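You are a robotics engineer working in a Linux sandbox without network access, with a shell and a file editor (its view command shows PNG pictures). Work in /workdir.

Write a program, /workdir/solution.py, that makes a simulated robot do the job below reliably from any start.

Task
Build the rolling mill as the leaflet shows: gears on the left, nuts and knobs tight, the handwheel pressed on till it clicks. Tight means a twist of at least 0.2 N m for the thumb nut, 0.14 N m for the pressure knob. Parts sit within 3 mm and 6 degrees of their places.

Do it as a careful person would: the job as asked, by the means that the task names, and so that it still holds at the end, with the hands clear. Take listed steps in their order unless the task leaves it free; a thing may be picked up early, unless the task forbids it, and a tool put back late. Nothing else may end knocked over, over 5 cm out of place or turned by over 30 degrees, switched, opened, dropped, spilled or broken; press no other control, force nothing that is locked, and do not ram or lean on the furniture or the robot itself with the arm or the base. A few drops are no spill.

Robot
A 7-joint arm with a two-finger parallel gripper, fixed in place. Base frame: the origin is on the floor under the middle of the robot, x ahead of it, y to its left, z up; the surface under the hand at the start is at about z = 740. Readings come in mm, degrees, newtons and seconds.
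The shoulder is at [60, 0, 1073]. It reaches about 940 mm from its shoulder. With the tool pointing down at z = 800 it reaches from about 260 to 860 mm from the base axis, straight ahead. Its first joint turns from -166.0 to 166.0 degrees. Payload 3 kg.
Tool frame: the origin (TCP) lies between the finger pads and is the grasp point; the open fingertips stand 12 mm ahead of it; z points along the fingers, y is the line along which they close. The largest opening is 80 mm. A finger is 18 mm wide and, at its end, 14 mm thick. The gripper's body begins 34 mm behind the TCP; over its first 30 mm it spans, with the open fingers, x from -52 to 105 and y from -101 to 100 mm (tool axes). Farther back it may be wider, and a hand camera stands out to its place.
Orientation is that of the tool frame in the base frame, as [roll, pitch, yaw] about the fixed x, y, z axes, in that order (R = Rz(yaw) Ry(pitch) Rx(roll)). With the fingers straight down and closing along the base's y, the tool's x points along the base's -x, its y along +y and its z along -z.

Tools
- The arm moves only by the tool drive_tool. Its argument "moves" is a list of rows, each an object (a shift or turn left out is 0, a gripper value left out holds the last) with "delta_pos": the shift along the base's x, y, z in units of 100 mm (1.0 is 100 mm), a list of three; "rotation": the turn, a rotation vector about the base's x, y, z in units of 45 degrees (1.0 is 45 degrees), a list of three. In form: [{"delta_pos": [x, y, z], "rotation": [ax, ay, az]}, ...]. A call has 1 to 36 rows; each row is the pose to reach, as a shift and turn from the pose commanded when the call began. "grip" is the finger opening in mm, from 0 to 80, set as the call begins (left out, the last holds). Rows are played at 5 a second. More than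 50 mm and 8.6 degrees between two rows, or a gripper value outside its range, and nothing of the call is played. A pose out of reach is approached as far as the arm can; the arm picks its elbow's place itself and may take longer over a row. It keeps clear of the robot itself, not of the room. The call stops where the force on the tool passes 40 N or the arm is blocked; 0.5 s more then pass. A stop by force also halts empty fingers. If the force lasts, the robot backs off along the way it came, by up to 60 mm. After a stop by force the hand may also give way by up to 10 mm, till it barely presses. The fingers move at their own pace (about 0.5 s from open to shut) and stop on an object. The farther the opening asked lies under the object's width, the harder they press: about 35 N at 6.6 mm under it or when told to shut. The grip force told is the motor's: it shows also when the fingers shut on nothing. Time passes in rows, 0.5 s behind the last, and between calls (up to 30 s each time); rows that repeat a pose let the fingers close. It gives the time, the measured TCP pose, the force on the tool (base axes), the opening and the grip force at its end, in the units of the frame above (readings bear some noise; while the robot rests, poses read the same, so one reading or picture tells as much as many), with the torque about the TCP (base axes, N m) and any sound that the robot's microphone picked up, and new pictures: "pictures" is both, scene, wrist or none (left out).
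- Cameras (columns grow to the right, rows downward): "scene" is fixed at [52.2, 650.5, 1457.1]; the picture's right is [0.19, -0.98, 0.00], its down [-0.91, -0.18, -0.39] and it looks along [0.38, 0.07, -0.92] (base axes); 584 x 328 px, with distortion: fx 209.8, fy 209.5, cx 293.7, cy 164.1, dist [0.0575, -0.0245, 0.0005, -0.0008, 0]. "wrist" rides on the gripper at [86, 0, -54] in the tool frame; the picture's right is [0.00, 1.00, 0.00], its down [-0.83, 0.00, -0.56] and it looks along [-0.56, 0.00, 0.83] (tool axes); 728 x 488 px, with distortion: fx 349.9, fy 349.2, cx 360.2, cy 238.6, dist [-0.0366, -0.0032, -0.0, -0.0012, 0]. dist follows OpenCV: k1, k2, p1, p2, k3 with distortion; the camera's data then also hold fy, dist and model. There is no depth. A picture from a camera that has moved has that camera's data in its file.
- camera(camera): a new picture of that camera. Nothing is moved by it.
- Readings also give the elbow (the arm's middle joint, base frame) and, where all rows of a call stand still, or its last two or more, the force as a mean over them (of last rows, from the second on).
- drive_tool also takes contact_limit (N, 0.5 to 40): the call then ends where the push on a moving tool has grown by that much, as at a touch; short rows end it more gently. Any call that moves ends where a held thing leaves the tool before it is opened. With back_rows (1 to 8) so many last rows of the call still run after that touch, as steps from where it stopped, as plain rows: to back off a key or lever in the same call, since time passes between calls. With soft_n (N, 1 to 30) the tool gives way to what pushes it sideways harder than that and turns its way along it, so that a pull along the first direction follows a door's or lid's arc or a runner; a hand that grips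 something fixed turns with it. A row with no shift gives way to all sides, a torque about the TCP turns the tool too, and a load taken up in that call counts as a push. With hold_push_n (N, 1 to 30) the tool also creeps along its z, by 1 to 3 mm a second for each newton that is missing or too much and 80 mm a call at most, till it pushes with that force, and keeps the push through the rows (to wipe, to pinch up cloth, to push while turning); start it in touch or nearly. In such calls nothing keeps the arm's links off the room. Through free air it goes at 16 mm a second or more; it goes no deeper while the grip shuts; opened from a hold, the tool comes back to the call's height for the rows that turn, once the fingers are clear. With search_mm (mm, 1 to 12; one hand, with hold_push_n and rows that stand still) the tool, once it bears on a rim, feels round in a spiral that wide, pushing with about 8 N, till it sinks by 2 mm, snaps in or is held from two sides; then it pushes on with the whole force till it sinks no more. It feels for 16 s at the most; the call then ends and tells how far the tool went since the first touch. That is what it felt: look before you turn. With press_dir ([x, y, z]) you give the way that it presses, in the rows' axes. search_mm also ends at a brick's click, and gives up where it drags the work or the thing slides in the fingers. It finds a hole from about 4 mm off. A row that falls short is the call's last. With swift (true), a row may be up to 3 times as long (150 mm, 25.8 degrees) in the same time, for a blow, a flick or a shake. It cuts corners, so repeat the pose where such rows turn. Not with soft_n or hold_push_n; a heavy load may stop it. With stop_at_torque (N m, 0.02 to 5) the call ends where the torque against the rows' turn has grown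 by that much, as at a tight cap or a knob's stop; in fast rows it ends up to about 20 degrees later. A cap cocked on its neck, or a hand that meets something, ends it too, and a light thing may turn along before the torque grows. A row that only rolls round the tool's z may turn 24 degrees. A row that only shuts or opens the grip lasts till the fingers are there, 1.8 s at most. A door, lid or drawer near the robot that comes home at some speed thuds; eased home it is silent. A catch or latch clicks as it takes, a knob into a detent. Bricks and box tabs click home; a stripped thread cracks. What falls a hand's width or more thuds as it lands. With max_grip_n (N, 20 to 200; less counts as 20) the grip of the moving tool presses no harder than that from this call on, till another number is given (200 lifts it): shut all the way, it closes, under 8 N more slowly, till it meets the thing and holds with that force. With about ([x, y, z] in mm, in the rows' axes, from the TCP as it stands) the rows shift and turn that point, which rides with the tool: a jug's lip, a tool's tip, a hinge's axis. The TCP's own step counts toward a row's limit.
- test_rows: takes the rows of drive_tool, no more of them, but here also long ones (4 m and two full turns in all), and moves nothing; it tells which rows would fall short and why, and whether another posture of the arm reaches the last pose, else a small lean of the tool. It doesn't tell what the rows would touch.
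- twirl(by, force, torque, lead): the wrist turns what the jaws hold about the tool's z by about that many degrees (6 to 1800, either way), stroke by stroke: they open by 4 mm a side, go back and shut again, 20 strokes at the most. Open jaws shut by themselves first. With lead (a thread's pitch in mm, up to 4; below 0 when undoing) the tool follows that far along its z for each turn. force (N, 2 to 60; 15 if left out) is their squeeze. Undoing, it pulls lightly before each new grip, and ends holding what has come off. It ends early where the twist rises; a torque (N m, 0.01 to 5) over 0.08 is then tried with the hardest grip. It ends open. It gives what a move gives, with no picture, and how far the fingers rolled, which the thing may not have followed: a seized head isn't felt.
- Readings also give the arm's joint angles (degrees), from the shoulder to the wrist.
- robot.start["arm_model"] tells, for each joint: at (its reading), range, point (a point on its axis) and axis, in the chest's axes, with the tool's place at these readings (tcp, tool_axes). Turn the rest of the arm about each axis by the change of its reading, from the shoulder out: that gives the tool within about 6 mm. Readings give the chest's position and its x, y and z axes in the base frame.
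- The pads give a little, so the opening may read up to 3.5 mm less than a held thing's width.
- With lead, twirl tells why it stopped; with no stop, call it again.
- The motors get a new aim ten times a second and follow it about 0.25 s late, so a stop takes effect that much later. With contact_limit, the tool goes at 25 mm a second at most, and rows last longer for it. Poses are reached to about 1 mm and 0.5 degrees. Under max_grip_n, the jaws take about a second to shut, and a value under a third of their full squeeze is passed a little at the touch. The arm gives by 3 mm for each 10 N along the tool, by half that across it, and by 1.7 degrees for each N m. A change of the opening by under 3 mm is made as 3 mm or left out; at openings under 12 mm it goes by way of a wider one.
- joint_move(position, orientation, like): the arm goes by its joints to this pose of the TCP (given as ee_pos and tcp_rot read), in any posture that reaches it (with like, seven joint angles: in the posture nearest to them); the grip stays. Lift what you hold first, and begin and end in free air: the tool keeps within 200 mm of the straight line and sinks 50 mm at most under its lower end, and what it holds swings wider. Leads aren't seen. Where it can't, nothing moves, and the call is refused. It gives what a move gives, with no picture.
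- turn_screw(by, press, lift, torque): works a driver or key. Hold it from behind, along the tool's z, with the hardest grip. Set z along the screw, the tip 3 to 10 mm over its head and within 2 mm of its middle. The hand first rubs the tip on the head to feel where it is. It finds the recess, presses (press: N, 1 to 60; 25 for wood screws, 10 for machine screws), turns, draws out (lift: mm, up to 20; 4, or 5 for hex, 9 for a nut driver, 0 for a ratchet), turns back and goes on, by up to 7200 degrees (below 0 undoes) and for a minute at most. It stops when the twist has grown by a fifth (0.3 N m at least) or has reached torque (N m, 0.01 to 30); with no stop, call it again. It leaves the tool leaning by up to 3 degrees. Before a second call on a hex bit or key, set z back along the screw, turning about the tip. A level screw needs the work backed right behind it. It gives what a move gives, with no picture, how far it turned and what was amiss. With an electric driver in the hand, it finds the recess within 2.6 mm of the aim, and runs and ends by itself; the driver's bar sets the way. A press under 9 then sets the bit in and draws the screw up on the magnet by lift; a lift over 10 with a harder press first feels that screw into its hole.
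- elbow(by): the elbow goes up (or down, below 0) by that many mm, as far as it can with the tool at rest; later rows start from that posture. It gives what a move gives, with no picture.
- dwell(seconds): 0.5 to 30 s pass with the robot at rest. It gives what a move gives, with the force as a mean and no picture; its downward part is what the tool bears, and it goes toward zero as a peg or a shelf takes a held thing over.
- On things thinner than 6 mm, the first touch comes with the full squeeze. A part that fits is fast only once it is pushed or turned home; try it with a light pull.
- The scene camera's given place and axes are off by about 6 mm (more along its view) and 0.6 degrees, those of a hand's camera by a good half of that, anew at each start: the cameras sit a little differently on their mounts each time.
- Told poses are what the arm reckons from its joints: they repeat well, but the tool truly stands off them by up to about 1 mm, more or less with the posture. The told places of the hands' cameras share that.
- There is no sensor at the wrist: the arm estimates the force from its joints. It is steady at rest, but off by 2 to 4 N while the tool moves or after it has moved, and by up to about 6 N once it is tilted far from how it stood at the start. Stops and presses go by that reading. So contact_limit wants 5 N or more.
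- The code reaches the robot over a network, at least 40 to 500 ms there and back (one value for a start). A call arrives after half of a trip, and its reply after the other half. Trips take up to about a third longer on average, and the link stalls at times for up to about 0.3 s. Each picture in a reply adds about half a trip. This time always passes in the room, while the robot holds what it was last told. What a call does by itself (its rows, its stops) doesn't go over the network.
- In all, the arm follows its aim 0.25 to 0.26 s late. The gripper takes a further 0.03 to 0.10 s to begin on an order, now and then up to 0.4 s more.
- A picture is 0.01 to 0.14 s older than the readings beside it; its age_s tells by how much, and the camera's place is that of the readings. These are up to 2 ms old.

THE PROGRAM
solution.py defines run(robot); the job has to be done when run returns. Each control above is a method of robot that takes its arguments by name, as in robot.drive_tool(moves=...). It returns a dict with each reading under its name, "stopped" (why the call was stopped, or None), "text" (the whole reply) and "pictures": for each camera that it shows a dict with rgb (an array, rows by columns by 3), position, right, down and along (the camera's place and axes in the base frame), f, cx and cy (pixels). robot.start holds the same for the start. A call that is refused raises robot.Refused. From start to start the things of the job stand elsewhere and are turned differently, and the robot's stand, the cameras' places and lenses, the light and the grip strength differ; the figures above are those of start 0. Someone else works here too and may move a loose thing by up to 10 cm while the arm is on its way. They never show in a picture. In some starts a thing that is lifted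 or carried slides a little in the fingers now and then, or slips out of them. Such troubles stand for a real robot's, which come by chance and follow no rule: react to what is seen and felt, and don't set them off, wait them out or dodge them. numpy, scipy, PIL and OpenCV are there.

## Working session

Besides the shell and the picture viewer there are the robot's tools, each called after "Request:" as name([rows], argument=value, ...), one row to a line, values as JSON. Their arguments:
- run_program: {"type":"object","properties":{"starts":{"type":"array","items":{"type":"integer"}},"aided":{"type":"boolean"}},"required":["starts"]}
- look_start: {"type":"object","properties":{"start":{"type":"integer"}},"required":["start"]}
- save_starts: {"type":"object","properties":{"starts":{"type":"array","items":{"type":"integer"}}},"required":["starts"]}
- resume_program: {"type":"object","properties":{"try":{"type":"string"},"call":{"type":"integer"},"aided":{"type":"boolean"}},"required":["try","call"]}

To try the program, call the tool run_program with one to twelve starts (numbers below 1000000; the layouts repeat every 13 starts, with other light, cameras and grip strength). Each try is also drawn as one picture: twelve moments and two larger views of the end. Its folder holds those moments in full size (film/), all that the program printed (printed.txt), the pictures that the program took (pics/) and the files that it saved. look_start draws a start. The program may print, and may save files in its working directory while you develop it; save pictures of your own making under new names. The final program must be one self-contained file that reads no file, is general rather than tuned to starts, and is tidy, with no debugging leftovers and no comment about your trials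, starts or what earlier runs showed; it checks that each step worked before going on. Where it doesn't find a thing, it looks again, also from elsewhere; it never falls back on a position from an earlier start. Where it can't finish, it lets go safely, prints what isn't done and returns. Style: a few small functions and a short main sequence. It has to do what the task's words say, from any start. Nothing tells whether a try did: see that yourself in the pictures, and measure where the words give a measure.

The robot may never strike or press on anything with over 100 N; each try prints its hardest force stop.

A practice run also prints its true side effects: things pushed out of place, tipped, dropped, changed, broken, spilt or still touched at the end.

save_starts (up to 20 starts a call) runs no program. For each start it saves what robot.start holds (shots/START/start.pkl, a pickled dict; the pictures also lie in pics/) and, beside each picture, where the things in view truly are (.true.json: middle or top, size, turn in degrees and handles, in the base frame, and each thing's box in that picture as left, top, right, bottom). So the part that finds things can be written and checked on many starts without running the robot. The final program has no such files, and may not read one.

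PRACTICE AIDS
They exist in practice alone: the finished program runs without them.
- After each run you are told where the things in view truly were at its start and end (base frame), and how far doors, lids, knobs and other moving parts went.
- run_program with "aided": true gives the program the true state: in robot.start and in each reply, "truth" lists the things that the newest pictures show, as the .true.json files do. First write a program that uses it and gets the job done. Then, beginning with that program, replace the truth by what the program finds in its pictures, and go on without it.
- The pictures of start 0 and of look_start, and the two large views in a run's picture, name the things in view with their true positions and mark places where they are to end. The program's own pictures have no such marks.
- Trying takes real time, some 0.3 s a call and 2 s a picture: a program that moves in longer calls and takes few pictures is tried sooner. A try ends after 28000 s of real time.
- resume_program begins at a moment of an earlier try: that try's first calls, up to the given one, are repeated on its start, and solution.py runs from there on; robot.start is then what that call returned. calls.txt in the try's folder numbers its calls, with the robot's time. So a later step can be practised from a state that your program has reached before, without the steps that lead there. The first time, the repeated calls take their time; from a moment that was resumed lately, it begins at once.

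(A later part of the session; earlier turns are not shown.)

```bash
cd /workdir; cat src/g_grips.py src/b_parts.py
```

```text
# ---------------------------------------------------------------- choosing grips and places

Grip = namedtuple("Grip", "tool width cost", defaults=[0])  # the tool's pose in the part's frame, and the width it closes to
Pick = namedtuple("Pick", "frame grip skew opening")  # the skew turns the hand off the grip; the part turns to suit it
Place = namedtuple("Place", "base seat entry")  # a part's pose in a thing's frame, and how far from there they first touch
ACROSS, ALONG, HOVER = turn(z=90) @ DOWN, turn(z=180) @ DOWN, 45
GUIDED = dict(short=73, tall=55, black=22, grooved=9, plain=9, bridge=15)  # up to how far over its seat a part is in its guides


def top_grips(height, width, *ways):
    return [Grip(shift(z=height + back) @ way, width, 3 * back) for back in (0, 2, 4, 6) for way in ways]


MOUNTING_GRIPS = {
    "short": top_grips(14, 25, ACROSS), "tall": top_grips(26, 25, ACROSS), "black": top_grips(14, 25, ACROSS),
    "grooved": top_grips(4, 31.8, ALONG, DOWN), "plain": top_grips(4, 31.8, ALONG, DOWN), "bridge": top_grips(26.5, 13.8, ALONG),
    "nut": top_grips(14, 25.3, ALONG), "knob": top_grips(-5, 32.2, ALONG), "wheel": top_grips(27, 23.5, ALONG),
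}


def bearing_pinches(height, top):
    return [(shift(z=height / 2) @ ACROSS, 25, 12), (shift(z=top / 2) @ ON_END, top, 12),
            *((shift(x, 0, height / 2), 40, 9) for x in (-11.1, 11.1))]


# Where else a part can be pinched (along the frame's y), how wide it is there, and how far short the fingers may stay.
PINCHES = {
    "short": bearing_pinches(18, 18), "tall": bearing_pinches(33, 33), "black": bearing_pinches(18, 28),
    "grooved": [(UPRIGHT, 31.8, 6)], "plain": [(UPRIGHT, 31.8, 6)], "bridge": [(shift(z=25), 13.8, 6)],
    "nut": [(shift(z=9), 25.3, 12)], "knob": [(shift(z=-6.3), 32.2, 6), (shift(z=-24.3), 10, 6)], "wheel": [(shift(z=25), 23.5, 6)],
}


@lru_cache
def moving_grips(kind):
    return [Grip(frame @ half @ turn(y=pivot) @ shift(aside, 0, -back), width, 2 * back + 5 * abs(aside) + 8 * number)
            for number, (frame, width, spare) in enumerate(PINCHES[kind]) for half in HALF_TURNS for pivot in range(0, 360, 6)
            for back in range(0, spare + 1, 3) for aside in (0, -6, 6)]


def awkward(tool):
    """A cost for the hand's lean, which counts more where one finger is lower than the other."""
    return angle(tool[:3, 2], DOWNWARD) ** 2 / 40 + 40 * abs(tool[2, 1])


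def fits(ways, tool, opening, margin):
    """Whether the open hand can come straight down to the pose."""
    shapes = hand_shapes(opening)
    return headroom(tool, shapes) > 1 and all(ways.room(shift(z=z) @ tool, shapes) > margin for z in (0, 15, 30))


def clearing(thing, grips):
    """The grips that keep the hand off the table, each with the thing's frame as turned for it and the tool's pose."""
    frames = thing.frame @ np.array(ALIKE[thing.kind])
    for grip in grips:
        tools = frames @ grip.tool
        for i in np.flatnonzero((tools[:, 2, 2] < -0.4) & (abs(tools[:, 2, 1]) < 0.55)):
            if headroom(tools[i], hand_shapes(grip.width + 6)) > 1:
                yield grip, frames[i], tools[i]


def picks(ways, thing, grips, skews=(0,)):
    """The ways to take a thing by one of the grips, the best first."""
    costs = [(grip.cost + awkward(tool) + ways.joints.strain(tool), grip, frame) for grip, frame, tool in clearing(thing, grips)]
    options = [(cost + 2 * abs(skew) + 8 * narrower, frame, grip, skew, more, margin) for cost, grip, frame in costs
               for skew in skews for narrower, (more, margin) in enumerate(((20, 2.2), (12, 2.2), (6, 1.2)))]
    for _, frame, grip, skew, more, margin in sorted(options, key=lambda option: option[0]):
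        pick = Pick(frame, grip, skew, grip.width + more)
        tool = approach(frame, pick)
        if ways.joints.near(tool) and fits(ways, tool, pick.opening, margin) and ways.reaches([shift(z=HOVER) @ tool, tool]):
            yield pick


def approach(frame, pick):
    """The tool's pose for a pick of a part that lies at the frame."""
    tool = frame @ pick.grip.tool
    return pose((turn(z=pick.skew) @ tool)[:3, :3], tool[:3, 3])


def roomy_spots(ways, bench, near):
    """A few free spots on the table that are easy to reach, the best first."""
    mill, axis = bench.one("mill").frame, np.arange(-400, 401.0, 20)
    spots = moved(mill, np.stack(np.meshgrid(axis, axis[axis < 130], 0), -1).reshape(-1, 3))
    spots = spots[(abs(norm((spots - ways.joints.shoulder)[:, :2], axis=1) - 560) < 130) & (bench.table.outside(spots) < -60)]
    cloud = ways.cloud[ways.cloud[:, 2] < TABLE + 140][::5]
    room = np.array([(norm(cloud[:, :2] - spot[:2], axis=1) - 0.6 * (cloud[:, 2] - TABLE)).min() for spot in spots])
    merit, found = np.minimum(room, 75) - 0.04 * norm(spots - near, axis=1), []
    for i in np.argsort(-merit):
        if room[i] > 32 and len(found) < 4 and all(norm(spots[i] - spot) > 70 for spot in found):
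            found.append(spots[i])
    return found


def places(ways, bench, thing, rank):
    """Where the thing could be set down to lie in the way of that rank; a knob stands upright in the holder."""
    holder, mill = bench.one("holder"), bench.one("mill")
    if thing.kind == "knob" and rank == 0:
        seats = [shift(0, y, 55.5) for y in (-35, 35) if holder]
        return [Place(holder, seat @ spin, 11.7) for seat in seats for spin in SPINS
                if all(apart(holder.frame @ seat, knob.frame) > 25 for knob in bench.all("knob") if knob is not thing)]
    rest = resting(thing.kind, RESTS[thing.kind][rank][0])
    return [Place(None, shift(*spot) @ turn(z=heading(mill.frame[:, 0]) + yaw) @ rest, 0)
            for spot in roomy_spots(ways, bench, thing.middle) for yaw in (0, 180, 90, 270, 45, 135, 225, 315)]


def seat_of(place):
    return place.base.frame @ place.seat if place.base else place.seat


def tipped(thing, place, grip):
    """The place, and on the table also those at which the part is let go tipped about the pinch and falls flat."""
    def grounded(by):
        seat = place.seat @ grip.tool @ turn(y=by) @ inv(grip.tool)
        return shift(z=TABLE - moved(seat, thing.shape.corners)[:, 2].min()) @ seat

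    yield 0, place
    for side in () if place.base else (-1, 1):
        for tip in range(12, 49, 12):
            if np.diff([moved(grounded(side * (tip + more)), thing.shape.middle)[2] for more in (0, 10)]) < 0:
                break
            yield tip, place._replace(seat=grounded(side * tip))


def handy_end(thing, place, grip):
    """The cost of letting go of that grip at the place, and the place as tipped for it; None if the hand meets the table."""
    ends = [(awkward(tool) + 3 * tip, each) for tip, each in tipped(thing, place, grip) for tool in [seat_of(each) @ grip.tool]
            if tool[2, 2] < -0.4 and abs(tool[2, 1]) < 0.35 and headroom(tool, hand_shapes(grip.width + 14)) > -2]
    return min(ends, key=lambda end: end[0], default=None)


def place_for(ways, thing, options, grip):
    """The first of the places at which the hand can let go of that grip, or None."""
    for _, place in filter(None, (handy_end(thing, option, grip) for option in options)):
        tool = seat_of(place) @ grip.tool
        if ways.joints.strain(tool) < 6 and fits(ways, shift(z=3) @ tool, grip.width + 14, 3) and ways.reaches([shift(z=HOVER) @ tool, tool]):
            return place
    return None


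def plan_move(arm, bench, thing):
    """A pick and a place that leave the thing lying in a handier way, or at least at a handier spot."""
    ways = Ways(arm, bench)
    takeable = [grip for grip in moving_grips(thing.kind) if next(clearing(thing, [grip]), None)]
    for rank in range(thing.rank + 1):
        options = places(ways, bench, thing, rank)
        ends = [(grip, handy_end(thing, options[0], grip)) for grip in takeable if options]
        grips = [grip._replace(cost=grip.cost + end[0]) for grip, end in ends if end]
        for pick in itertools.islice(picks(ways, thing, grips, (0, -12, 12, -24, 24)), 40):
            place = place_for(ways, thing, options, pick.grip)
            if place:
                return pick, place
    raise Trouble(f"the {NAMES[thing.kind]} lies where the hand cannot take it")


# ---------------------------------------------------------------- taking, carrying and setting down

def take(arm, bench, thing, pick, views):
    """Takes a thing up, after a last look from right above it."""
    thing.frame, tool = pick.frame, approach(pick.frame, pick)
    spread(arm, bench, pick.opening)
    travel(arm, bench, shift(z=HOVER) @ tool, tool)
    view = arm.look()
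    bench.prepare(views + [view], thing)
    frame = fit([view], thing.shape, thing.frame, LEVEL, blurs=(5, 3, 2, 1.5, 1.5))
    if judge([view], thing.shape, frame).paint < 0.4 or apart(frame, thing.frame) > 4:
        raise Trouble(f"the {NAMES[thing.kind]} is no longer where it was")
    thing.frame = fit(views + [view], thing.shape, frame, LEVEL, blurs=(2, 1.5, 1))
    arm.settle(shift(z=HOVER - 10) @ approach(thing.frame, pick))
    if arm.press(DOWNWARD, HOVER - 10, 9, 4) > 2:
        raise Trouble(f"the fingers met something on their way to the {NAMES[thing.kind]}")
    thing.frame = approach(thing.frame, pick) @ inv(pick.grip.tool)
    arm.hold(thing, pick.grip)
    arm.line(shift(z=30) @ arm.tool, 10)


def check_hold(arm, bench, view):
    """Sees whether the held part has slid down between the fingers, and if so by how much."""
    thing, ways = arm.held, ANY_WAY[[2] if askew(arm.tool, DOWN) < 20 else [0, 2]]
    bench.prepare([view], *bench.things)
    starts = [shift(*slide * way) @ thing.frame for slide in (0, 4, 8, 12) for way in (DOWNWARD, arm.tool[:3, 2])[:len(ways)]]
    frames = [fit([view], thing.shape, frame, ways, arm.tool, (4, 3, 2, 2, 1.5, 1.5)) for frame in starts]
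    merits = [judge([view], thing.shape, frame).merit for frame in frames]
    unslid = max(1, *(merit for merit, frame in zip(merits, frames) if apart(frame, thing.frame) < 3),
                 judge([view], thing.shape, thing.frame).merit)
    if max(merits) > 1.5 * unslid:
        thing.frame = frames[np.argmax(merits)]
        arm.in_hand = inv(arm.tool) @ thing.frame


def depth_left(thing, place):
    return (inv(seat_of(place)) @ thing.frame)[2, 3]


def enter(arm, bench, place):
    """Carries the held part to an opening, lines it up by sight and finds the way in by feel."""
    def tool(lead):
        return seat_of(place) @ shift(z=lead) @ inv(arm.in_hand)

    thing, way = arm.held, -seat_of(place)[:3, 2]
    travel(arm, bench, tool(place.entry + 16), tool(place.entry))
    check_hold(arm, bench, arm.look())
    arm.settle(tool(place.entry + 3), 10)
    if arm.press(way, 9.5, 9) > 1 and not arm.feel_in(way):
        arm.line(shift(*-15 * way) @ arm.tool, 10)
        raise Trouble(f"the {NAMES[thing.kind]} did not find its way into the {NAMES[place.base.kind]}")
    lined_up = tool(depth_left(thing, place))
    if apart(lined_up, arm.tool) > 3.5:
        arm.line(lined_up, 2)


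def let_go(arm, opening, rise=30):
    arm.release(opening)
    arm.line(shift(z=rise) @ arm.tool, 15)


def set_down(arm, bench, place):
    """Sets the held part on the table or stands it in the holder."""
    thing, seat = arm.held, seat_of(place)
    if place.base:
        enter(arm, bench, place)
    else:
        travel(arm, bench, shift(z=20) @ seat @ inv(arm.in_hand), seat @ inv(arm.in_hand))
    arm.press(DOWNWARD, (thing.frame - seat)[2, 3] + 1.5, 7)
    if place.base and depth_left(thing, place) > place.entry / 2:
        raise Trouble(f"the {NAMES[thing.kind]} did not go into the {NAMES[place.base.kind]}")
    let_go(arm, arm.gap + 14)
    thing.frame = seat


def in_line(thing, seat):
    """Whether a part already stands in the guides that lead down to the seat."""
    misses = [inv(seat) @ thing.frame @ alike for alike in ALIKE[thing.kind]]
    return any(norm(miss[:2, 3]) < 3 and miss[2, 3] < GUIDED.get(thing.kind, -np.inf) and norm(rotvec(miss)) < 8 for miss in misses)


def fetch(arm, bench, kind, seat):
    """Takes a part of the kind in the grip that mounting needs. One that lies badly is first set down better,
    and one that has fallen into its guides is left there."""
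    for _ in range(6):
        thing, views = locate(arm, bench, kind)
        if in_line(thing, bench.one("mill").frame @ seat):
            return thing
        pick = next(picks(Ways(arm, bench), thing, MOUNTING_GRIPS[kind]), None) if thing.rank == 0 else None
        if pick:
            take(arm, bench, thing, pick, views)
            return thing
        if kind == "knob":
            locate(arm, bench, "holder")
        pick, place = plan_move(arm, bench, thing)
        take(arm, bench, thing, pick, views)
        set_down(arm, bench, place)
    raise Trouble(f"the {NAMES[kind]} could not be set down handily")


# ---------------------------------------------------------------- the mill and its parts
# The mill's frame: origin under the middle of its plate, x to the right, y to the back, z up.

TABLE = 740.0
SIDE, POST_Y, SILL, POST_TOP, STUD_TOP = 47.5, 26.5, 26.0, 105.5, 134.0
WOOD, BRASS, BLACK, STEEL, RED, GREEN, PINE, PAPER = range(8)
LYING = turn(y=90)


def mill_shape():
    blocks = [box(GREEN, 150, 119.5, 0, 12), box(PAPER, 50, 14.5, 12, 12.5, 0, -48.2)]
    for x in (-SIDE, SIDE):
        blocks += [box(GREEN, 18, 2 * POST_Y, 12, SILL - 2, x), rod(STEEL, 7.6, POST_TOP, STUD_TOP, x, POST_Y * np.sign(x))]
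        for y in (-POST_Y, POST_Y):
            blocks += [box(GREEN, 18, 20, 12, POST_TOP - 3, x, y), box(GREEN, 18, 20, POST_TOP - 3, POST_TOP, x, y, 2.8)]
    return Shape(blocks, step=3)


def bearing_shape(paint, height, grooves, *more):
    blocks = [box(paint, 25, 32, 0, height), *(box(paint, 2.8, 40, 0, height, x) for x in (-11.1, 11.1)), *more]
    return Shape(blocks, [rod(paint, 14, -12.5, 12.5).at(shift(z=z) @ LYING) for z in grooves], step=1.5)


def roller_shape(*shaft):
    blocks = [rod(STEEL, 32, -32.2, 32.2), rod(STEEL, 32, 32.2, 34.2, taper=2), rod(STEEL, 32, -32.2, -34.2, taper=2),
              rod(BLACK, 35.5, -72, -63.4), rod(STEEL, 12.8, -63.4, -34.2), *shaft]
    return Shape(block.at(LYING) for block in blocks)


SHAPES = {
    "mill": mill_shape(),
    "short": bearing_shape(BRASS, 18, [18]),
    "tall": bearing_shape(BRASS, 33, [0, 33]),
    "black": bearing_shape(BLACK, 18, [0], rod(STEEL, 14, 18, 28)),
    "grooved": roller_shape(rod(STEEL, 12.8, 34.2, 59)),
    "plain": roller_shape(rod(STEEL, 12.8, 34.2, 66), rod(STEEL, 9.6, 66, 83.5)),
    "bridge": Shape([box(GREEN, 124, 73, 0, 12), box(GREEN, 35.5, 13, 12, 31.5)],
                    [rod(BLACK, d, 0, 12, s * SIDE, s * y) for s in (-1, 1) for d, y in ((9, POST_Y), (10.4, 0))]),
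    "nut": Shape([rod(BRASS, 24.8, 3, 14.3), rod(BRASS, 16, 0, 3)], [rod(BRASS, 7.5, 0, 14.3)], step=1.5),
    "knob": Shape([rod(BLACK, 32.6, -12.6, 0), rod(STEEL, 10, -36, -12.6), rod(STEEL, 16, -39, -36),
                   rod(STEEL, 9.2, -46, -39), rod(STEEL, 9.2, -46, -51.2, taper=1)], step=1.5),
    "wheel": Shape([rod(RED, 82.5, 3, 9.5), *(rod(RED, 82.5, *span, taper=3) for span in ((3, 0), (9.5, 12.5))), rod(RED, 23.6, 12.5, 35.6)]),
    "holder": Shape([box(PINE, 45, 120, 0, 16)], [rod(BLACK, 11.3, 0, 16, 0, y) for y in (-35, 35)]),
    "rest": Shape([box(PINE, 56, 130, 0, 7.6)]),
}
NAMES = dict(mill="mill's base", short="short bearing", tall="tall bearing", black="black bearing", bridge="bridge",
             grooved="grooved roller", plain="plain roller", nut="thumb nut", knob="pressure knob", wheel="handwheel",
             holder="screw holder", rest="roller rest")
COUNTS = Counter(mill=1, short=2, tall=2, black=2, grooved=1, plain=1, bridge=1, nut=2, knob=2, wheel=1, holder=1, rest=1)
LOOKALIKES = [(["mill"], [GREEN]), (["bridge"], [GREEN]), (["wheel"], [RED]), (["grooved", "plain"], [STEEL, BLACK]),
              (["holder", "rest"], [PINE]), (["short", "tall", "nut"], [BRASS]), (["black", "knob"], [STEEL, BLACK])]


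def leaflet_shape(width):
    """A tent; the origin lies at the middle of its front foot."""
    return Shape([Block(*([(x, 0, 0), (x, 193, 270), (x, 386, 0)] for x in (-width / 2, width / 2)), PAPER)], step=5)


@lru_cache
def finger_shape(gap):
    def ring(side, half_width, inner, outer, z):
        return [(x * half_width, side * (gap / 2 + y), z) for x, y in ((-1, inner), (1, inner), (1, outer), (-1, outer))]

    return Shape(block for s in (-1, 1) for block in (Block(ring(s, 9, 0, 14, 12), ring(s, 9, 0, 16, -8), BLACK),
                                                      Block(ring(s, 9, 2, 16, -8), ring(s, 11, 10, 30, -34), PAPER)))


def resting(kind, tilt):
    """The kind's pose when it lies so tilted on the floor of the frame, with its middle over the origin."""
    shape = SHAPES[kind]
    x, y, _ = moved(tilt, shape.middle)
    return shift(-x, -y, -moved(tilt, shape.corners)[:, 2].min()) @ tilt


# The ways that each kind can lie, the handiest first, and after how many degrees each way looks the same again.
UPRIGHT, ON_END, OVER = np.eye(4), turn(x=90), turn(x=180)
BEARING_RESTS = [(UPRIGHT, 180), (ON_END, 360), (LYING, 360), (OVER, 180)]
ROLLER_RESTS = [(UPRIGHT, 360), (turn(y=-14), 360), (turn(y=14), 360)]
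RESTS = {
    "mill": [(UPRIGHT, 360)], "holder": [(UPRIGHT, 180)], "rest": [(UPRIGHT, 180)], "bridge": [(UPRIGHT, 180)],
    "grooved": ROLLER_RESTS, "plain": ROLLER_RESTS, "short": BEARING_RESTS, "tall": BEARING_RESTS[:3], "black": BEARING_RESTS,
    "nut": [(UPRIGHT, 1), (LYING, 360), (OVER, 1)],
    "knob": [(UPRIGHT, 1), (turn(y=72), 360), (turn(y=95), 360), (OVER, 1)],
    "wheel": [(UPRIGHT, 1), (LYING, 360), (turn(y=141), 360)],
}
PROPPED = dict(grooved=6.0, plain=6.0, knob=4.3)  # how high the rest and the holder carry an upright part

# The turns that leave each kind as it was.
HALF_TURNS, SPINS = [UPRIGHT, turn(z=180)], [turn(z=by) for by in range(0, 360, 15)]
ROLLS = [turn(x=by) for by in range(0, 360, 4)]
ALIKE = dict(short=HALF_TURNS, black=HALF_TURNS, bridge=HALF_TURNS, nut=SPINS, knob=SPINS, wheel=SPINS,
             tall=HALF_TURNS + [shift(z=33) @ OVER @ half for half in HALF_TURNS], grooved=ROLLS, plain=ROLLS)


# ---------------------------------------------------------------- the leaflet's steps

def pair(kind, z, y=0.0):
    return [(kind, shift(side * SIDE, side * y, z)) for side in (1, -1)]


STEPS = [*pair("short", SILL), ("grooved", shift(z=44)), *pair("tall", 44), ("plain", shift(z=77)), *pair("black", 77.5),
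         ("bridge", shift(z=106)), *pair("nut", 117.5, POST_Y), *pair("knob", 156.5), ("wheel", shift(65, 0, 77) @ LYING @ turn(z=180))]

# From how far before its seat a part is pushed, how near it must get while held, with what force,
# and how low the hand may go for that (in the mill's frame).
Fitting = namedtuple("Fitting", "entry near force lowest", defaults=[0])
FITTINGS = dict(short=Fitting(79.5, 60, 35, 89), tall=Fitting(61.5, 40, 35, 89), black=Fitting(28, 20, 35, 107),
                grooved=Fitting(88, 2.8, 30), plain=Fitting(55, 2.8, 30), bridge=Fitting(28, 2.8, 35),
                nut=Fitting(16.5, 11.5, 7), knob=Fitting(12.7, 12, 7), wheel=Fitting(18.5, 2.8, 33))
```

```bash
cd /workdir; cat dev/trace.py dev/ed.py dev/mk.sh dev/tb.sh dev/drop.py dev/cfg.py; ls runs | tail -30; grep -v '^ *\. ' runs/041_start71/log.txt | tail -60
```

```text
# ---- dev trace (not part of the final program)
import pickle, time, os, functools
np.set_printoptions(precision=1, suppress=True, linewidth=200)
_KINDS={'short bearing':'short','tall bearing':'tall','black bearing':'black','grooved roller':'grooved','plain roller':'plain','mill bridge':'bridge','thumb nut':'nut','pressure knob':'knob','red handwheel':'wheel','screw holder':'holder','roller rest':'rest','leaflet':'leaflet'}
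class _T: arm=None; bench=None; calls=0; pics=0; truth=None; looks=[]; snaps=[]; f=None; depth=0; start=None
def _log(*a):
    if _T.f is None: _T.f=open('log.txt','w')
    print(' '*_T.depth+' '.join(str(x) for x in a),file=_T.f,flush=True)
def _M():
    m=_T.bench and _T.bench.one('mill'); return m.frame if m else np.eye(4)
def _state(b): return [(t.kind,t.frame.copy(),t.loose,t.shape.half) for t in b.things]
def _cmp(t):
    ts=[x for x in (_T.truth or []) if _KINDS.get(x['name'])==t.kind]
    if not ts: return ''
    x=min(ts,key=lambda x:norm(x['centre']-t.middle)); return f"err{(t.middle-x['centre'])@_M()[:3,:3]} tilt {angle(t.frame[:3,2],(0,0,1)):.0f}/{x['tilt']}"
def _d(t): return 'None' if t is None else f"{t.kind}{moved(inv(_M()),t.middle)} r{t.rank} {_cmp(t)}"
_call=Arm.call
def _c(self,control,**k):
    _T.calls+=1
    try: return _call(self,control,**k)
    finally:
        r=self.reply; o={a:(round(b,2) if isinstance(b,float) else b) for a,b in k.items() if a in('grip','contact_limit','stop_at_torque','search_mm','hold_push_n')}
        _log(f". {_T.calls} {r['time_s']:.0f}s {control[0]}{len(k.get('moves',''))}",o or '',(inv(_M())@self.tool)[:3,3],f"t{askew(self.tool,DOWN):.0f} F",self.force,'g',self.gap,"q"+",".join(f"{a:.0f}" for a in self.angles),r.get('heard') or '',(r['stopped'] or '').replace('stopped in ','').replace('the force on the tool changed by as much as was asked','touch').replace('; the commanded pose is now the measured one','')[:110])
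Arm.call=_c
_swing=Arm.swing
def _s(self,*a):
    _T.calls+=1; r=_swing(self,*a); _log(f". {_T.calls} {self.reply['time_s']:.0f}s j",(inv(_M())@self.tool)[:3,3],"q"+",".join(f"{a:.0f}" for a in self.angles),r or ''); return r
Arm.swing=_s
def _look(self):
    _T.calls+=1; _T.pics+=1; r=self.robot.camera(camera='wrist'); _T.truth=r.get('truth'); p=r['pictures']['wrist']
    _T.looks.append(dict(n=_T.pics,call=_T.calls,cam={k:v for k,v in p.items() if k!='rgb'},mount=self.mount,tool=self.tool,gap=self.gap,truth=_T.truth,things=_state(_T.bench),table=_T.bench.table and _T.bench.table.low,held=self.held and (self.held.kind,self.in_hand)))
    _log(f". {_T.calls} pic {_T.pics}"); return View(p,self.mount,self.tool,self.gap)
Arm.look=_look
def _wrap(name,before=None,after=None,cls=None):
    f=getattr(cls,name) if cls else globals()[name]
    @functools.wraps(f)
    def g(*a,**k):
        _log('>',name,before(*a,**k) if before else ''); _T.depth+=1; t=time.process_time()
        try: r=f(*a,**k)
        except Trouble as e: _T.depth-=1; _log('!',name,e); raise
        _T.depth-=1; _log('<',name,after(r,*a,**k) if after else '',f'cpu{time.process_time()-t:.1f}'); return r
    setattr(cls,name,g) if cls else globals().__setitem__(name,g)
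def _snap(arm,bench,kind,seat):
    if _T.snaps and _T.snaps[-1]['seat'] is seat: return kind+' again'
    _T.snaps.append(dict(call=_T.calls,kind=kind,seat=seat,things=_state(bench),table=bench.table.low,mount=arm.mount)); _dump(); return f'{kind} {seat[:3,3]} STEP {len(_T.snaps)-1} at call {_T.calls}'
def _dump(): pickle.dump(dict(looks=_T.looks,snaps=_T.snaps,start=_T.start),open('trace.pkl','wb'))
def _inhand(arm,*a):
    h=inv(arm.in_hand); return f"tcp in part {h[:3,3]} pivot {askew(h,DOWN):.1f} {_cmp(arm.held)}"
def _checked(r,arm,bench,view):
    v=judge([view],arm.held.shape,arm.held.frame); m=bench.one('mill'); bench.prepare([view],m); f=inv(m.frame)@fit([view],m.shape,m.frame,LEVEL)
    return f"{_inhand(arm)} p{v.paint:.2f} e{v.edges:.2f} mill refit {f[:2,3]} {heading(f[:,0]):.1f}"
_wrap('find_mill',after=lambda r,a,b:f"{_M()[:3,3]}")
_wrap('true_camera',after=lambda r,a,b,v:f"{_M()[:3,3]} {heading(_M()[:,0]):.2f} mount {a.mount[:3,3]} {rotvec(a.mount).round(2).tolist()}")
_wrap('survey',after=lambda r,a,b,*x,**k:f"missing {b.missing()}")
_wrap('locate',lambda a,b,k:k,lambda r,*a:_d(r[0]))
_wrap('review',lambda s,v,t:_d(t),lambda r,*a:_d(r),Bench)
_wrap('update',None,lambda r,s,v:f"missing {s.missing()}",Bench)
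_wrap('plan_move',after=lambda r,*a:f"to {(inv(_M())@seat_of(r[1]))[:3,3]} {'holder' if r[1].base else ''}")
_wrap('take',lambda a,b,t,p,v:f"w{p.grip.width} open {p.opening} skew {p.skew} cost {p.grip.cost:.0f}",lambda r,a,*x:_inhand(a))
_wrap('check_hold',None,_checked)
_wrap('unwind'); _wrap('set_down'); _wrap('recover'); _wrap('tighten'); _wrap('push_home')
_wrap('insert',after=lambda r,a,b,p:f"left {(inv(seat_of(p))@a.held.frame)[:3,3]}"); _wrap('enter',after=lambda r,a,b,p:f"left {(inv(seat_of(p))@a.held.frame)[:3,3]}")
_wrap('feel_top',after=lambda r,*a:f"high {r:.1f}")
_wrap('mount',_snap)
_run=run
RESUME=globals().get('RESUME')
def run(robot):
    ia,ib=Arm.__init__,Bench.__init__
    if RESUME:
        D=pickle.load(open(RESUME[0],'rb')); S=D['snaps'][RESUME[1]]
        for k in ('arm_model','chest axes','chest position'): robot.start.setdefault(k,D['start'][k])
    _T.start={k:v for k,v in robot.start.items() if k!='pictures'}
    def a(s,*x): ia(s,*x); _T.arm=s
    def b(s): ib(s); _T.bench=s
    Arm.__init__,Bench.__init__=a,b
    try:
        if not RESUME: return _run(robot)
        arm,bench=Arm(robot),Bench(); arm.mount=S['mount']; bench.table=Block(S['table'],S['table']+(0,0,2000),WOOD); _T.calls=S['call']
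        bench.things=[Thing(k,fr,SHAPES[k] if k!='leaflet' else leaflet_shape(2*h[0]),None if lo else np.eye(4)) for k,fr,lo,h in S['things']]
        _T.snaps=D['snaps'][:RESUME[1]]
        for step in STEPS[RESUME[1]:RESUME[2]]: persist(arm,bench,lambda:mount(arm,bench,*step),'x')
        withdraw(arm,bench)
    finally:
        _dump(); print(f"calls {_T.calls} pics {_T.pics} cpu {time.process_time():.0f} t {_T.arm.reply['time_s']:.0f}")
def sub(f,a,b,n=1):
    p='/workdir/src/'+f if '/' not in f else f; s=open(p).read()
    assert s.count(a)==n,(f,a[:60],s.count(a)); open(p,'w').write(s.replace(a,b))
def block(f,start,end,new):
    p='/workdir/src/'+f if '/' not in f else f; s=open(p).read()
    assert s.count(start)==1,(f,start,s.count(start)); i=s.index(start); j=s.index(end,i+1) if end else len(s); open(p,'w').write(s[:i]+new+s[j:])
#!/bin/bash
# builds solution.py: sources + the given dev files
cd /workdir; cat src/[a-z]_*.py "$@" > solution.py; python3 -m pyflakes solution.py 2>/dev/null | head; python3 -c "import ast;ast.parse(open('solution.py').read())"
#!/bin/bash
# tb.sh RUN PATTERN [nth] [before] [after]
f=runs/$1/log.txt; n=$(grep -n "$2" $f | sed -n "${3:-1}p" | cut -d: -f1); sed -n "$((n-${4:-10})),$((n+${5:-3}))p" $f | sed -e 's/^ *//' -e 's/  */ /g' -e 's/\[ /[/g' -e "s/'contact_limit'/cl/" -e "s/'stop_at_torque'/tq/" -e "s/'hold_push_n': 8, 'search_mm'/srch/" -e 's/it sank and bears again, or is held from two sides/SANK/' -e 's/ cpu[0-9.]*$//' | cut -c1-${W:-175}


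# ---- dev only: lets parts fall by opening the fingers, to practise the recovery
_D=dict(plan=None,armed=None,rng=None)
def _fall(arm):
    _D['armed']=None; _log('DROP at',(inv(_M())@arm.tool)[:3,3]); _T.calls+=1
    arm.robot.drive_tool(moves=[{}]*3,grip=min(80,arm.gap+7)); arm.grip(0); _log('DROP FAILED')
_enter0,_check0,_trace0,_run0=enter,check_hold,Arm.trace,run
def enter(arm,bench,place):
    step=len(_T.snaps)-1
    if place.base.kind=='mill' and _D['plan'].get(step): _D['armed']=_D['plan'][step].pop(0)
    return _enter0(arm,bench,place)
def check_hold(arm,bench,view):
    if _D['armed'] and arm.held: _fall(arm)
    return _check0(arm,bench,view)
def _trace(self,goals):
    if _D['armed'] and _D['armed']<1 and self.held:
        _trace0(self,goals[:max(1,int(len(goals)*_D['armed']))]); _fall(self)
    return _trace0(self,goals)
Arm.trace=_trace
def run(robot):
    seed=int(sum(robot.start['ee_pos'])*10); rng=np.random.default_rng(seed)
    a,b=GROUPS[seed%len(GROUPS)]
    _D['plan']={s:[1 if rng.random()<HOVERP else rng.uniform(.5,1)] for s in range(a,b) if rng.random()<DROPP or s==13}
    _log('PLAN',_D['plan']); del STEPS[b:]
    _run0(robot)
GROUPS=[(0,6),(5,11),(9,14)]; DROPP=.7; HOVERP=.35
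034_start46
034_start49
035_start46
036_start51
037_start46
037_start49
037_start51
037_start52
037_start53
037_start54
037_start55
037_start56
037_start57
037_start58
037_start60
037_start61
038_start46
040_start46
041_start202
041_start46
041_start62
041_start63
041_start64
041_start65
041_start66
041_start67
041_start68
041_start69
041_start70
041_start71
 < take tcp in part [-0.2  0.  -5.1] pivot 0.2  cpu0.3
 > insert 
  > enter 
   > check_hold 
   < check_hold tcp in part [-0.2  0.  -5.1] pivot 0.2  p0.65 e0.44 mill refit [-0.6  0.6] -0.2 cpu0.1
  ! enter the pressure knob did not find its way into the mill's base
 ! insert the pressure knob did not find its way into the mill's base
! mount the pressure knob did not find its way into the mill's base
> recover 
! recover the pressure knob slipped out of the fingers
> recover 
 > update 
 < update missing [] cpu2.0
< recover  cpu3.7
> mount knob again
 > locate knob
  > review knob[-47.4   0.9 139.4] r0 
  < review knob[-47.3   0.8 139.1] r0  cpu2.9
  > update 
  < update missing [] cpu0.1
 < locate knob[-47.3   0.8 139.1] r0  cpu4.5
 > take w32.2 open 52.2 skew 0 cost 0
 < take tcp in part [-0.1  0.  -4.7] pivot 0.1  cpu0.4
 > insert 
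  > enter 
   > check_hold 
   < check_hold tcp in part [-0.1  0.  -4.7] pivot 0.1  p0.57 e0.31 mill refit [-0.3  0.6] -0.2 cpu0.1
  < enter left [ 2.  -0.3  9.6] cpu0.5
 < insert left [0.6 0.8 8.5] cpu0.5
 > tighten 
  > feel_top 
  < feel_top high 6.0 cpu0.1
 ! tighten the pressure knob stays 6 mm above its seat
! mount the pressure knob stays 6 mm above its seat
> recover 
< recover  cpu0.0
> mount knob again
 > tighten 
  > feel_top 
  < feel_top high 0.9 cpu0.1
 < tighten  cpu0.4
< mount  cpu0.4
> mount wheel [65.  0. 77.] STEP 13 at call 1094
 > locate wheel
  > review wheel[214.3 -60.3  17.8] r0 
  < review wheel[214.5 -60.2  17.8] r0  cpu0.9
  > update 
  < update missing [] cpu0.1
 < locate wheel[214.5 -60.2  17.8] r0  cpu2.2
 > take w23.5 open 43.5 skew 0 cost 0
 < take tcp in part [ 0.6 -0.  26.6] pivot 0.2  cpu0.2
 > insert 
  > enter 
   > check_hold 
   < check_hold tcp in part [ 0.6 -0.  26.6] pivot 0.2  p1.00 e0.43 mill refit [-0.7  0.1] -0.2 cpu0.2
  < enter left [-0.4  0.  11.8] cpu0.5
 < insert left [-0.6 -0.2 -1.8] cpu0.5
< mount  cpu3.0
> recover 
< recover  cpu0.0
```

```bash
cd /workdir; ls runs/041_start71; cat runs/041_start71/printed.txt; grep -n "tighten" runs/041_start71/log.txt; W=200 dev/tb.sh 041_start71 "> tighten" 3 0 90
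```

```text
calls.txt
film
film.png
log.txt
pics
printed.txt
solution.py
trace.pkl
Trying again: the thumb nut slipped out of the fingers.
Trying again: the thumb nut slipped out of the fingers.
Trying again: the pressure knob did not find its way into the mill's base.
Trying again: the pressure knob slipped out of the fingers.
Trying again: the pressure knob stays 6 mm above its seat.
The rolling mill is built.
calls 1125 pics 125 cpu 132 t 2292
687: > tighten 
785: < tighten  cpu0.3
969: > tighten 
1057: < tighten  cpu0.3
1153: > tighten 
1252: < tighten  cpu0.4
1405: > tighten 
1452: ! tighten the pressure knob stays 6 mm above its seat
1458: > tighten 
1523: < tighten  cpu0.4
> tighten 
. 800 1648s d3 {'grip': 42.0} [47. 1.7 160.3] t0 F [0.2 -1. 2. ] g 41.6 q124,38,-58,114,41,52,73 
. 801 1652s d12 [47.5 1.6 160.5] t0 F [1. 1. 1.8] g 41.6 q86,22,-16,116,9,42,-155 
. 802 1653s d3 [47.1 0.1 154.2] t0 F [1.4 -0.4 1.4] g 41.6 q86,23,-16,117,9,42,-155 
. 803 1654s d3 {'grip': 0.0} [47.2 0.1 154.3] t0 F [1.4 -0.4 1.3] g 33.2 q86,23,-16,117,9,42,-155 
. 804 1658s d15 {tq: 0.25} [47.6 0.6 153.2] t0 F [2.5 3.7 2.7] g 33.2 q125,39,-58,114,42,51,74 
. 805 1660s d3 {'grip': 42.0} [47.6 -0.6 153.5] t0 F [0.3 1. 2.3] g 42.0 q125,38,-58,114,42,51,74 
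. 806 1663s d12 [46.7 -0.2 153.9] t0 F [1.2 1.2 0.9] g 42.0 q86,22,-16,117,9,41,-154 
. 807 1664s d2 [48.3 -0.1 154.4] t0 F [-0.1 1.1 1.7] g 42.0 q86,23,-16,117,9,42,-154 
. 808 1665s d2 [47.1 -0.1 154.3] t0 F [0.6 0.7 1.6] g 42.0 q86,23,-16,117,9,42,-154 
. 809 1667s d3 {'grip': 0.0} [46.9 -0.1 154.3] t0 F [0.4 1.2 1.7] g 32.9 q86,23,-16,117,9,42,-154 
. 810 1672s d15 {tq: 0.25} [47.8 0.7 153.4] t0 F [0.9 4.1 1. ] g 32.9 q124,38,-57,114,42,51,74 
. 811 1674s d3 {'grip': 42.0} [48.1 -0.2 153.4] t0 F [0.2 -0.1 1.2] g 42.0 q124,38,-57,115,42,51,74 
. 812 1677s d12 [48.4 0.1 153.5] t1 F [0.3 0.1 0.6] g 42.0 q86,22,-16,117,10,41,-154 
. 813 1678s d2 [47.2 -0.1 154.1] t0 F [0.8 0.6 1. ] g 42.0 q86,23,-16,117,9,42,-154 
. 814 1679s d2 [47.2 0.1 154.3] t0 F [0.5 0.6 0.9] g 42.0 q86,23,-16,117,9,42,-154 
. 815 1681s d3 {'grip': 0.0} [47.1 0.1 154.3] t0 F [0.6 0.8 1. ] g 32.5 q86,23,-16,117,9,42,-154 
. 816 1682s d15 {tq: 0.25} [46.7 0.1 154.2] t0 F [2.1 0.2 0.6] g 32.5 q94,24,-24,116,14,42,-105 row 4: the torque grew by the amount asked
. 817 1684s d3 {'grip': 42.0} [46.6 0.1 154.2] t0 F [1.9 0.1 0.7] g 42.7 q94,24,-24,116,14,42,-105 
. 818 1685s d4 [46.4 -0.2 154.6] t0 F [2.4 0.3 2.2] g 42.7 q83,22,-13,117,7,42,-170 
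. 819 1687s d2 [47.8 0.3 154.5] t0 F [2. 0.5 1.8] g 42.7 q83,22,-13,117,7,42,-170 
. 820 1688s d3 {'grip': 0.0} [47.3 0.2 154.5] t0 F [1.8 0.5 1.6] g 32.5 q83,22,-13,117,7,42,-170 
. 821 1692s d17 {tq: 0.25} [46.9 0.1 154.2] t0 F [-1.4 1.8 1.3] g 32.5 q90,23,-20,117,12,42,-128 
. 822 1694s d3 {'grip': 42.0} [47.9 0.5 154.2] t0 F [1. 0.1 1.1] g 42.3 q90,23,-20,117,12,42,-128 
. 823 1695s d3 [47.7 0.5 154.5] t0 F [1.4 0.7 1.8] g 42.3 q83,22,-12,117,7,42,-172 
. 824 1696s d2 [47.6 0.5 154.3] t0 F [1.3 0.7 1.9] g 42.3 q83,22,-13,117,7,42,-172 
. 825 1698s d2 [47.1 -0.5 154.5] t0 F [0.4 0. 2.3] g 42.3 q83,22,-12,117,7,41,-172 
. 826 1699s d3 {'grip': 0.0} [47.3 -0.4 154.5] t0 F [1.3 -0.7 2.4] g 32.5 q83,22,-12,117,7,41,-172 
. 827 1704s d16 {tq: 0.25} [48.3 1.1 153.7] t0 F [2. 4.5 1.8] g 32.5 q124,38,-57,114,42,51,74 
. 828 1706s d3 {'grip': 42.0} [48.3 1.2 153.7] t0 F [1.7 0.9 1.9] g 42.7 q124,38,-57,114,42,51,74 
. 829 1709s d12 [48.3 0.4 153.5] t0 F [0.8 0.4 2.1] g 42.7 q85,22,-14,117,8,41,-154 
. 830 1710s d2 [47.3 -0.2 153.9] t0 F [0.9 0.8 2. ] g 42.7 q85,23,-14,117,8,42,-154 
. 831 1712s d2 [47.1 -0.1 154.7] t0 F [1. 1.6 1.1] g 42.7 q85,22,-14,117,8,41,-154 
. 832 1713s d3 {'grip': 0.0} [47. -0.3 154.5] t0 F [0.9 1.7 0.8] g 32.5 q85,22,-14,117,8,41,-154 
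. 833 1715s d15 {tq: 0.25} [46.5 0.1 154.4] t0 F [-0.1 2. 3.1] g 32.5 q91,23,-20,117,12,42,-110 row 4: the torque grew by the amount asked
. 834 1716s d3 {'grip': 42.0} [46.5 0.1 154.3] t0 F [0.9 0.5 2.9] g 42.7 q91,23,-20,117,12,42,-110 
. 835 1718s d4 [45.9 0.2 154.9] t0 F [0.5 -1.8 0.2] g 42.7 q81,22,-11,117,6,41,-171 
. 836 1719s d2 [47.8 -0.7 154.3] t0 F [0.6 -0.5 1.2] g 42.7 q81,22,-11,117,6,42,-171 
. 837 1720s d2 [47.6 0.5 154.3] t0 F [-0.4 -0.4 1.2] g 42.7 q81,22,-11,117,6,41,-171 
. 838 1722s d3 {'grip': 0.0} [47.3 0.3 154.3] t0 F [-2. 1.2 1.7] g 32.2 q81,22,-11,117,6,41,-171 
. 839 1724s d17 {tq: 0.25} [47.2 0.3 154.3] t0 F [0.3 0.1 1.7] g 32.2 q82,22,-12,117,7,41,-160 row 5: the torque grew by the amount asked
. 840 1725s d3 {'grip': 42.0} [47.2 0.3 154.3] t0 F [1.7 -0.3 2.3] g 42.3 q82,22,-12,117,7,41,-160 
. 841 1726s d2 [46.8 0.1 154.1] t0 F [1.9 1.1 2.2] g 42.3 q79,22,-9,117,5,41,-174 
. 842 1727s d2 [48.5 0.5 155.2] t0 F [1.3 1.2 1.3] g 42.3 q79,22,-9,117,5,42,-174 
. 843 1728s d2 [46.7 -0.2 153.9] t0 F [2.2 2.5 1.5] g 42.3 q79,22,-9,117,5,41,-174 
. 844 1730s d3 {'grip': 0.0} [47.2 -0.1 153.9] t0 F [2.3 1.9 1.2] g 32.5 q79,22,-9,117,5,41,-174 
. 845 1734s d17 {tq: 0.25} [46.8 -0. 153.8] t0 F [-0.4 1.8 1.2] g 32.5 q86,23,-16,117,9,41,-132 
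. 846 1736s d3 {'grip': 42.0} [46.8 -0. 153.8] t1 F [0.4 0.5 0.7] g 42.3 q86,22,-16,117,9,41,-132 
. 847 1737s d3 [47.1 0.5 153.8] t0 F [0.7 1.3 1.1] g 42.3 q80,22,-9,117,5,41,-173 
. 848 1738s d2 [47.4 -0.6 154.8] t0 F [0.8 1.5 0.6] g 42.3 q80,22,-9,117,5,41,-172 
. 849 1739s d2 [47.3 -0. 154.4] t0 F [0.8 1.8 1.5] g 42.3 q80,22,-9,117,5,41,-172 
. 850 1741s d3 {'grip': 0.0} [47.3 -0.1 154.5] t0 F [1. 2. 1.8] g 32.5 q80,22,-9,117,5,42,-173 
. 851 1742s d16 {tq: 0.25} [47.2 -0.1 154.5] t0 F [-0.2 0.9 1.3] g 32.5 q81,22,-10,117,6,42,-155 row 3: the torque grew by the amount asked
. 852 1744s d3 {'grip': 42.0} [47.2 -0.1 154.5] t0 F [-0.2 0.7 1.1] g 42.3 q81,22,-10,117,6,42,-155 
. 853 1745s d2 [47.2 -0.1 154.3] t0 F [0.7 1.4 2.3] g 42.3 q77,22,-6,117,3,41,-173 
. 854 1746s d3 {'grip': 0.0} [47.3 0.1 154.3] t0 F [0.7 1. 1.9] g 32.5 q76,22,-6,117,3,41,-174 
. 855 1752s d17 {tq: 0.25} [46.8 0.1 154.4] t0 F [1.2 0. -0.1] g 32.5 q85,23,-15,117,8,42,-132 
. 856 1754s d3 {'grip': 42.0} [46.8 0.1 154.4] t0 F [0.7 0.1 0. ] g 42.3 q85,23,-15,117,8,42,-132 
. 857 1755s d3 [47.1 0.1 154.3] t0 F [0.5 0.2 2. ] g 42.3 q79,22,-8,117,4,41,-172 
. 858 1757s d3 {'grip': 0.0} [47.1 -0. 154.3] t0 F [0.9 0.6 1.9] g 32.5 q79,22,-8,117,4,41,-172 
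. 859 1761s d16 {tq: 0.25} [47.6 0.7 153. ] t0 F [-2. 3.5 2.7] g 32.5 q120,34,-52,115,37,48,75 
. 860 1762s d3 {'grip': 42.0} [48. -0.3 153. ] t0 F [-1.9 0.9 1.6] g 42.3 q120,34,-52,115,36,48,74 
. 861 1766s d12 [47.3 0.1 153.7] t0 F [0.3 1.3 0.2] g 42.3 q81,22,-11,117,6,41,-156 
. 862 1767s d2 [47.6 -0. 154.7] t0 F [0.4 1.3 0.1] g 42.3 q81,22,-11,117,6,41,-155 
. 863 1768s d3 {'grip': 0.0} [47.2 0.1 154.9] t0 F [-0.6 3.4 0.7] g 32.5 q82,22,-11,117,6,42,-155 
. 864 1770s d15 {tq: 0.25} [46.6 0.3 154.7] t0 F [-0.6 3. 1.6] g 32.5 q91,23,-21,116,12,42,-97 row 5: the torque grew by the amount asked
. 865 1772s d3 {'grip': 42.0} [46.6 0.3 154.7] t0 F [1.1 1.4 1.3] g 42.7 q91,23,-21,116,12,42,-97 
. 866 1773s d5 [46.7 0.1 154.7] t0 F [0.4 -0.3 1.6] g 42.7 q78,22,-7,116,4,42,-170 
. 867 1774s d2 [47.9 0.3 154.8] t0 F [0.3 -0.5 1.5] g 42.7 q78,22,-7,117,4,41,-170 
. 868 1776s d2 [46.8 0.2 153.8] t0 F [-0.1 -0.9 1.3] g 42.7 q78,22,-7,117,4,41,-170 
. 869 1777s d3 {'grip': 0.0} [47.2 0.3 153.9] t0 F [0.2 -0.6 1.2] g 32.5 q78,22,-7,117,4,41,-170 
. 870 1782s d17 {tq: 0.25} [47. 0.4 153.7] t0 F [1.2 1. 3.4] g 32.5 q85,23,-14,117,8,42,-128 
. 871 1784s d3 {'grip': 42.0} [47. 0.4 153.7] t0 F [1.1 1. 3.2] g 42.3 q85,23,-14,117,8,42,-128 
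. 872 1785s d3 [47.5 0.2 153.3] t0 F [-0.2 0.2 1.3] g 42.3 q78,22,-8,117,4,41,-172 
. 873 1786s d2 [47.3 0.1 154.9] t1 F [-0.1 0.3 1.7] g 42.3 q78,22,-7,117,5,42,-173 
. 874 1787s d2 [47.2 0.2 155. ] t0 F [0.1 0.9 1.3] g 42.3 q78,22,-8,117,4,41,-173 
. 875 1789s d3 {'grip': 0.0} [47.1 0.1 155. ] t0 F [0. 0.9 1.5] g 32.5 q78,22,-8,117,4,41,-173 
. 876 1791s d16 {tq: 0.25} [46.6 0.2 154.8] t0 F [-0.5 0.9 2. ] g 32.5 q86,23,-16,117,8,42,-119 row 4: the torque grew by the amount asked
. 877 1792s d3 {'grip': 42.0} [46.6 0.2 154.8] t0 F [1.2 -0.2 1.8] g 42.3 q86,23,-16,117,8,42,-119 
. 878 1794s d4 [46.5 0.2 154.6] t0 F [0.8 0.5 0.8] g 42.3 q78,22,-7,117,4,41,-172 
. 879 1795s d2 [47.8 0.1 154.5] t0 F [-0.2 0. 1. ] g 42.3 q77,22,-7,117,4,41,-172 
. 880 1796s d3 {'grip': 0.0} [47.3 -0.2 154.5] t0 F [-2.5 1.5 1.5] g 32.5 q77,22,-7,117,4,41,-172 
. 881 1801s d17 {tq: 0.25} [46.8 0.1 154.5] t0 F [-1.4 3.1 1.3] g 32.5 q84,22,-14,117,9,42,-130 
. 882 1802s d3 {'grip': 42.0} [47.6 0.1 154.6] t0 F [0.6 0.8 1.8] g 42.3 q84,22,-14,117,9,42,-130 
. 883 1804s d3 [47.5 -0.1 154.7] t0 F [1. 0.6 1.4] g 42.3 q76,22,-5,117,3,42,-171 
. 884 1805s d3 {'grip': 0.0} [47.1 -0.2 154.7] t0 F [1. 0.6 1.1] g 32.5 q76,22,-5,117,3,42,-171 
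. 885 1806s d16 {tq: 0.25} [46.9 -0.4 154.7] t0 F [0.3 0.6 1.6] g 32.5 q82,22,-11,117,7,42,-142 row 3: the torque grew by the amount asked
. 886 1808s d3 {'grip': 42.0} [46.8 -0.3 154.7] t0 F [0.6 0.5 1.6] g 42.3 q82,22,-11,117,7,42,-142 
. 887 1810s d3 [46.9 -0.4 182.6] t0 F [0.6 1.9 1.9] g 42.3 q82,19,-11,116,6,45,-141 
> feel_top 
. 888 1811s d3 {'grip': 13.0} [46.8 -0.3 182.7] t0 F [0.8 1.9 2.2] g 13.3 q82,19,-11,116,6,45,-141 
```

```bash
cd /workdir; grep -l "twirl" runs/*/solution.py old/*/*.py dev/*.py 2>/dev/null | head -30; ls; ls dev old; ls runs | head -60 | tr '\n' ' '
```

```text
runs/012_start12/solution.py
runs/013_start12/solution.py
dev
old
pics
runs
shots
solution.py
src
start0
dev:
a.png
b.png
bench15.pkl
bench17.pkl
bench18.pkl
bench19.pkl
bench20.pkl
bench21.pkl
bench22.pkl
c.png
c1.py
c2.py
cfg.py
ch.py
col.pkl
dim.py
drop.py
e1.py
e2.py
e3.py
e4.py
e5.py
e6.py
e7.py
ed.py
exp_head.py
fake.py
geo.py
h1.py
h2.py
h3.py
ik1.py
k1.py
k2.py
lay.py
leaf.py
lib.py
lib0.py
lk.py
lost.py
m1.py
m2.py
m3.py
m4.py
mk.sh
mount12.pkl
mount12b.pkl
nd.py
o1.txt
o2.txt
p1.py
p2.py
p3.py
p4.py
p5.log
p5.py
pv.py
qs.py
qs2.py
r1.py
r2.py
ranks.py
s1.py
scenes.png
sheet.py
slips.py
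srch.py
t1.py
t2.py
tb.sh
tr.py
trace.py
truth.py
wrists.png
x1.py
x2.py
x3.py

old:
src1
src_026
src_027
src_032
src_037
src_041
002_start1 003_start12 004_start12 005_start12 006_start12 007_start12 008_start12 009_start12 010_start12 011_start12 012_start12 013_start12 014_start12 015_start12 016_start12 017_start12 018_start12 019_start12 020_start12 021_start12 022_start12 023_start12 024_start13 024_start14 024_start15 024_start16 024_start17 024_start18 024_start19 024_start20 024_start21 024_start22 024_start23 024_start24 025_start13 025_start14 025_start15 025_start16 025_start17 025_start18 025_start19 025_start20 025_start21 025_start22 025_start23 025_start24 026_start25 026_start28 027_start25 027_start26 027_start27 027_start28 027_start29 027_start30 027_start31 028_start30 029_start29 030_start30 031_start32 031_start33 
```

```bash
cd /workdir; cat NOTES* notes* 2>/dev/null | head -100; tail -5 runs/041_start71/calls.txt
```

```text
1121 2284.6 s drive_tool
1122 2287.0 s drive_tool
1123 2288.5 s drive_tool
1124 2289.8 s drive_tool
1125 2291.8 s drive_tool
```

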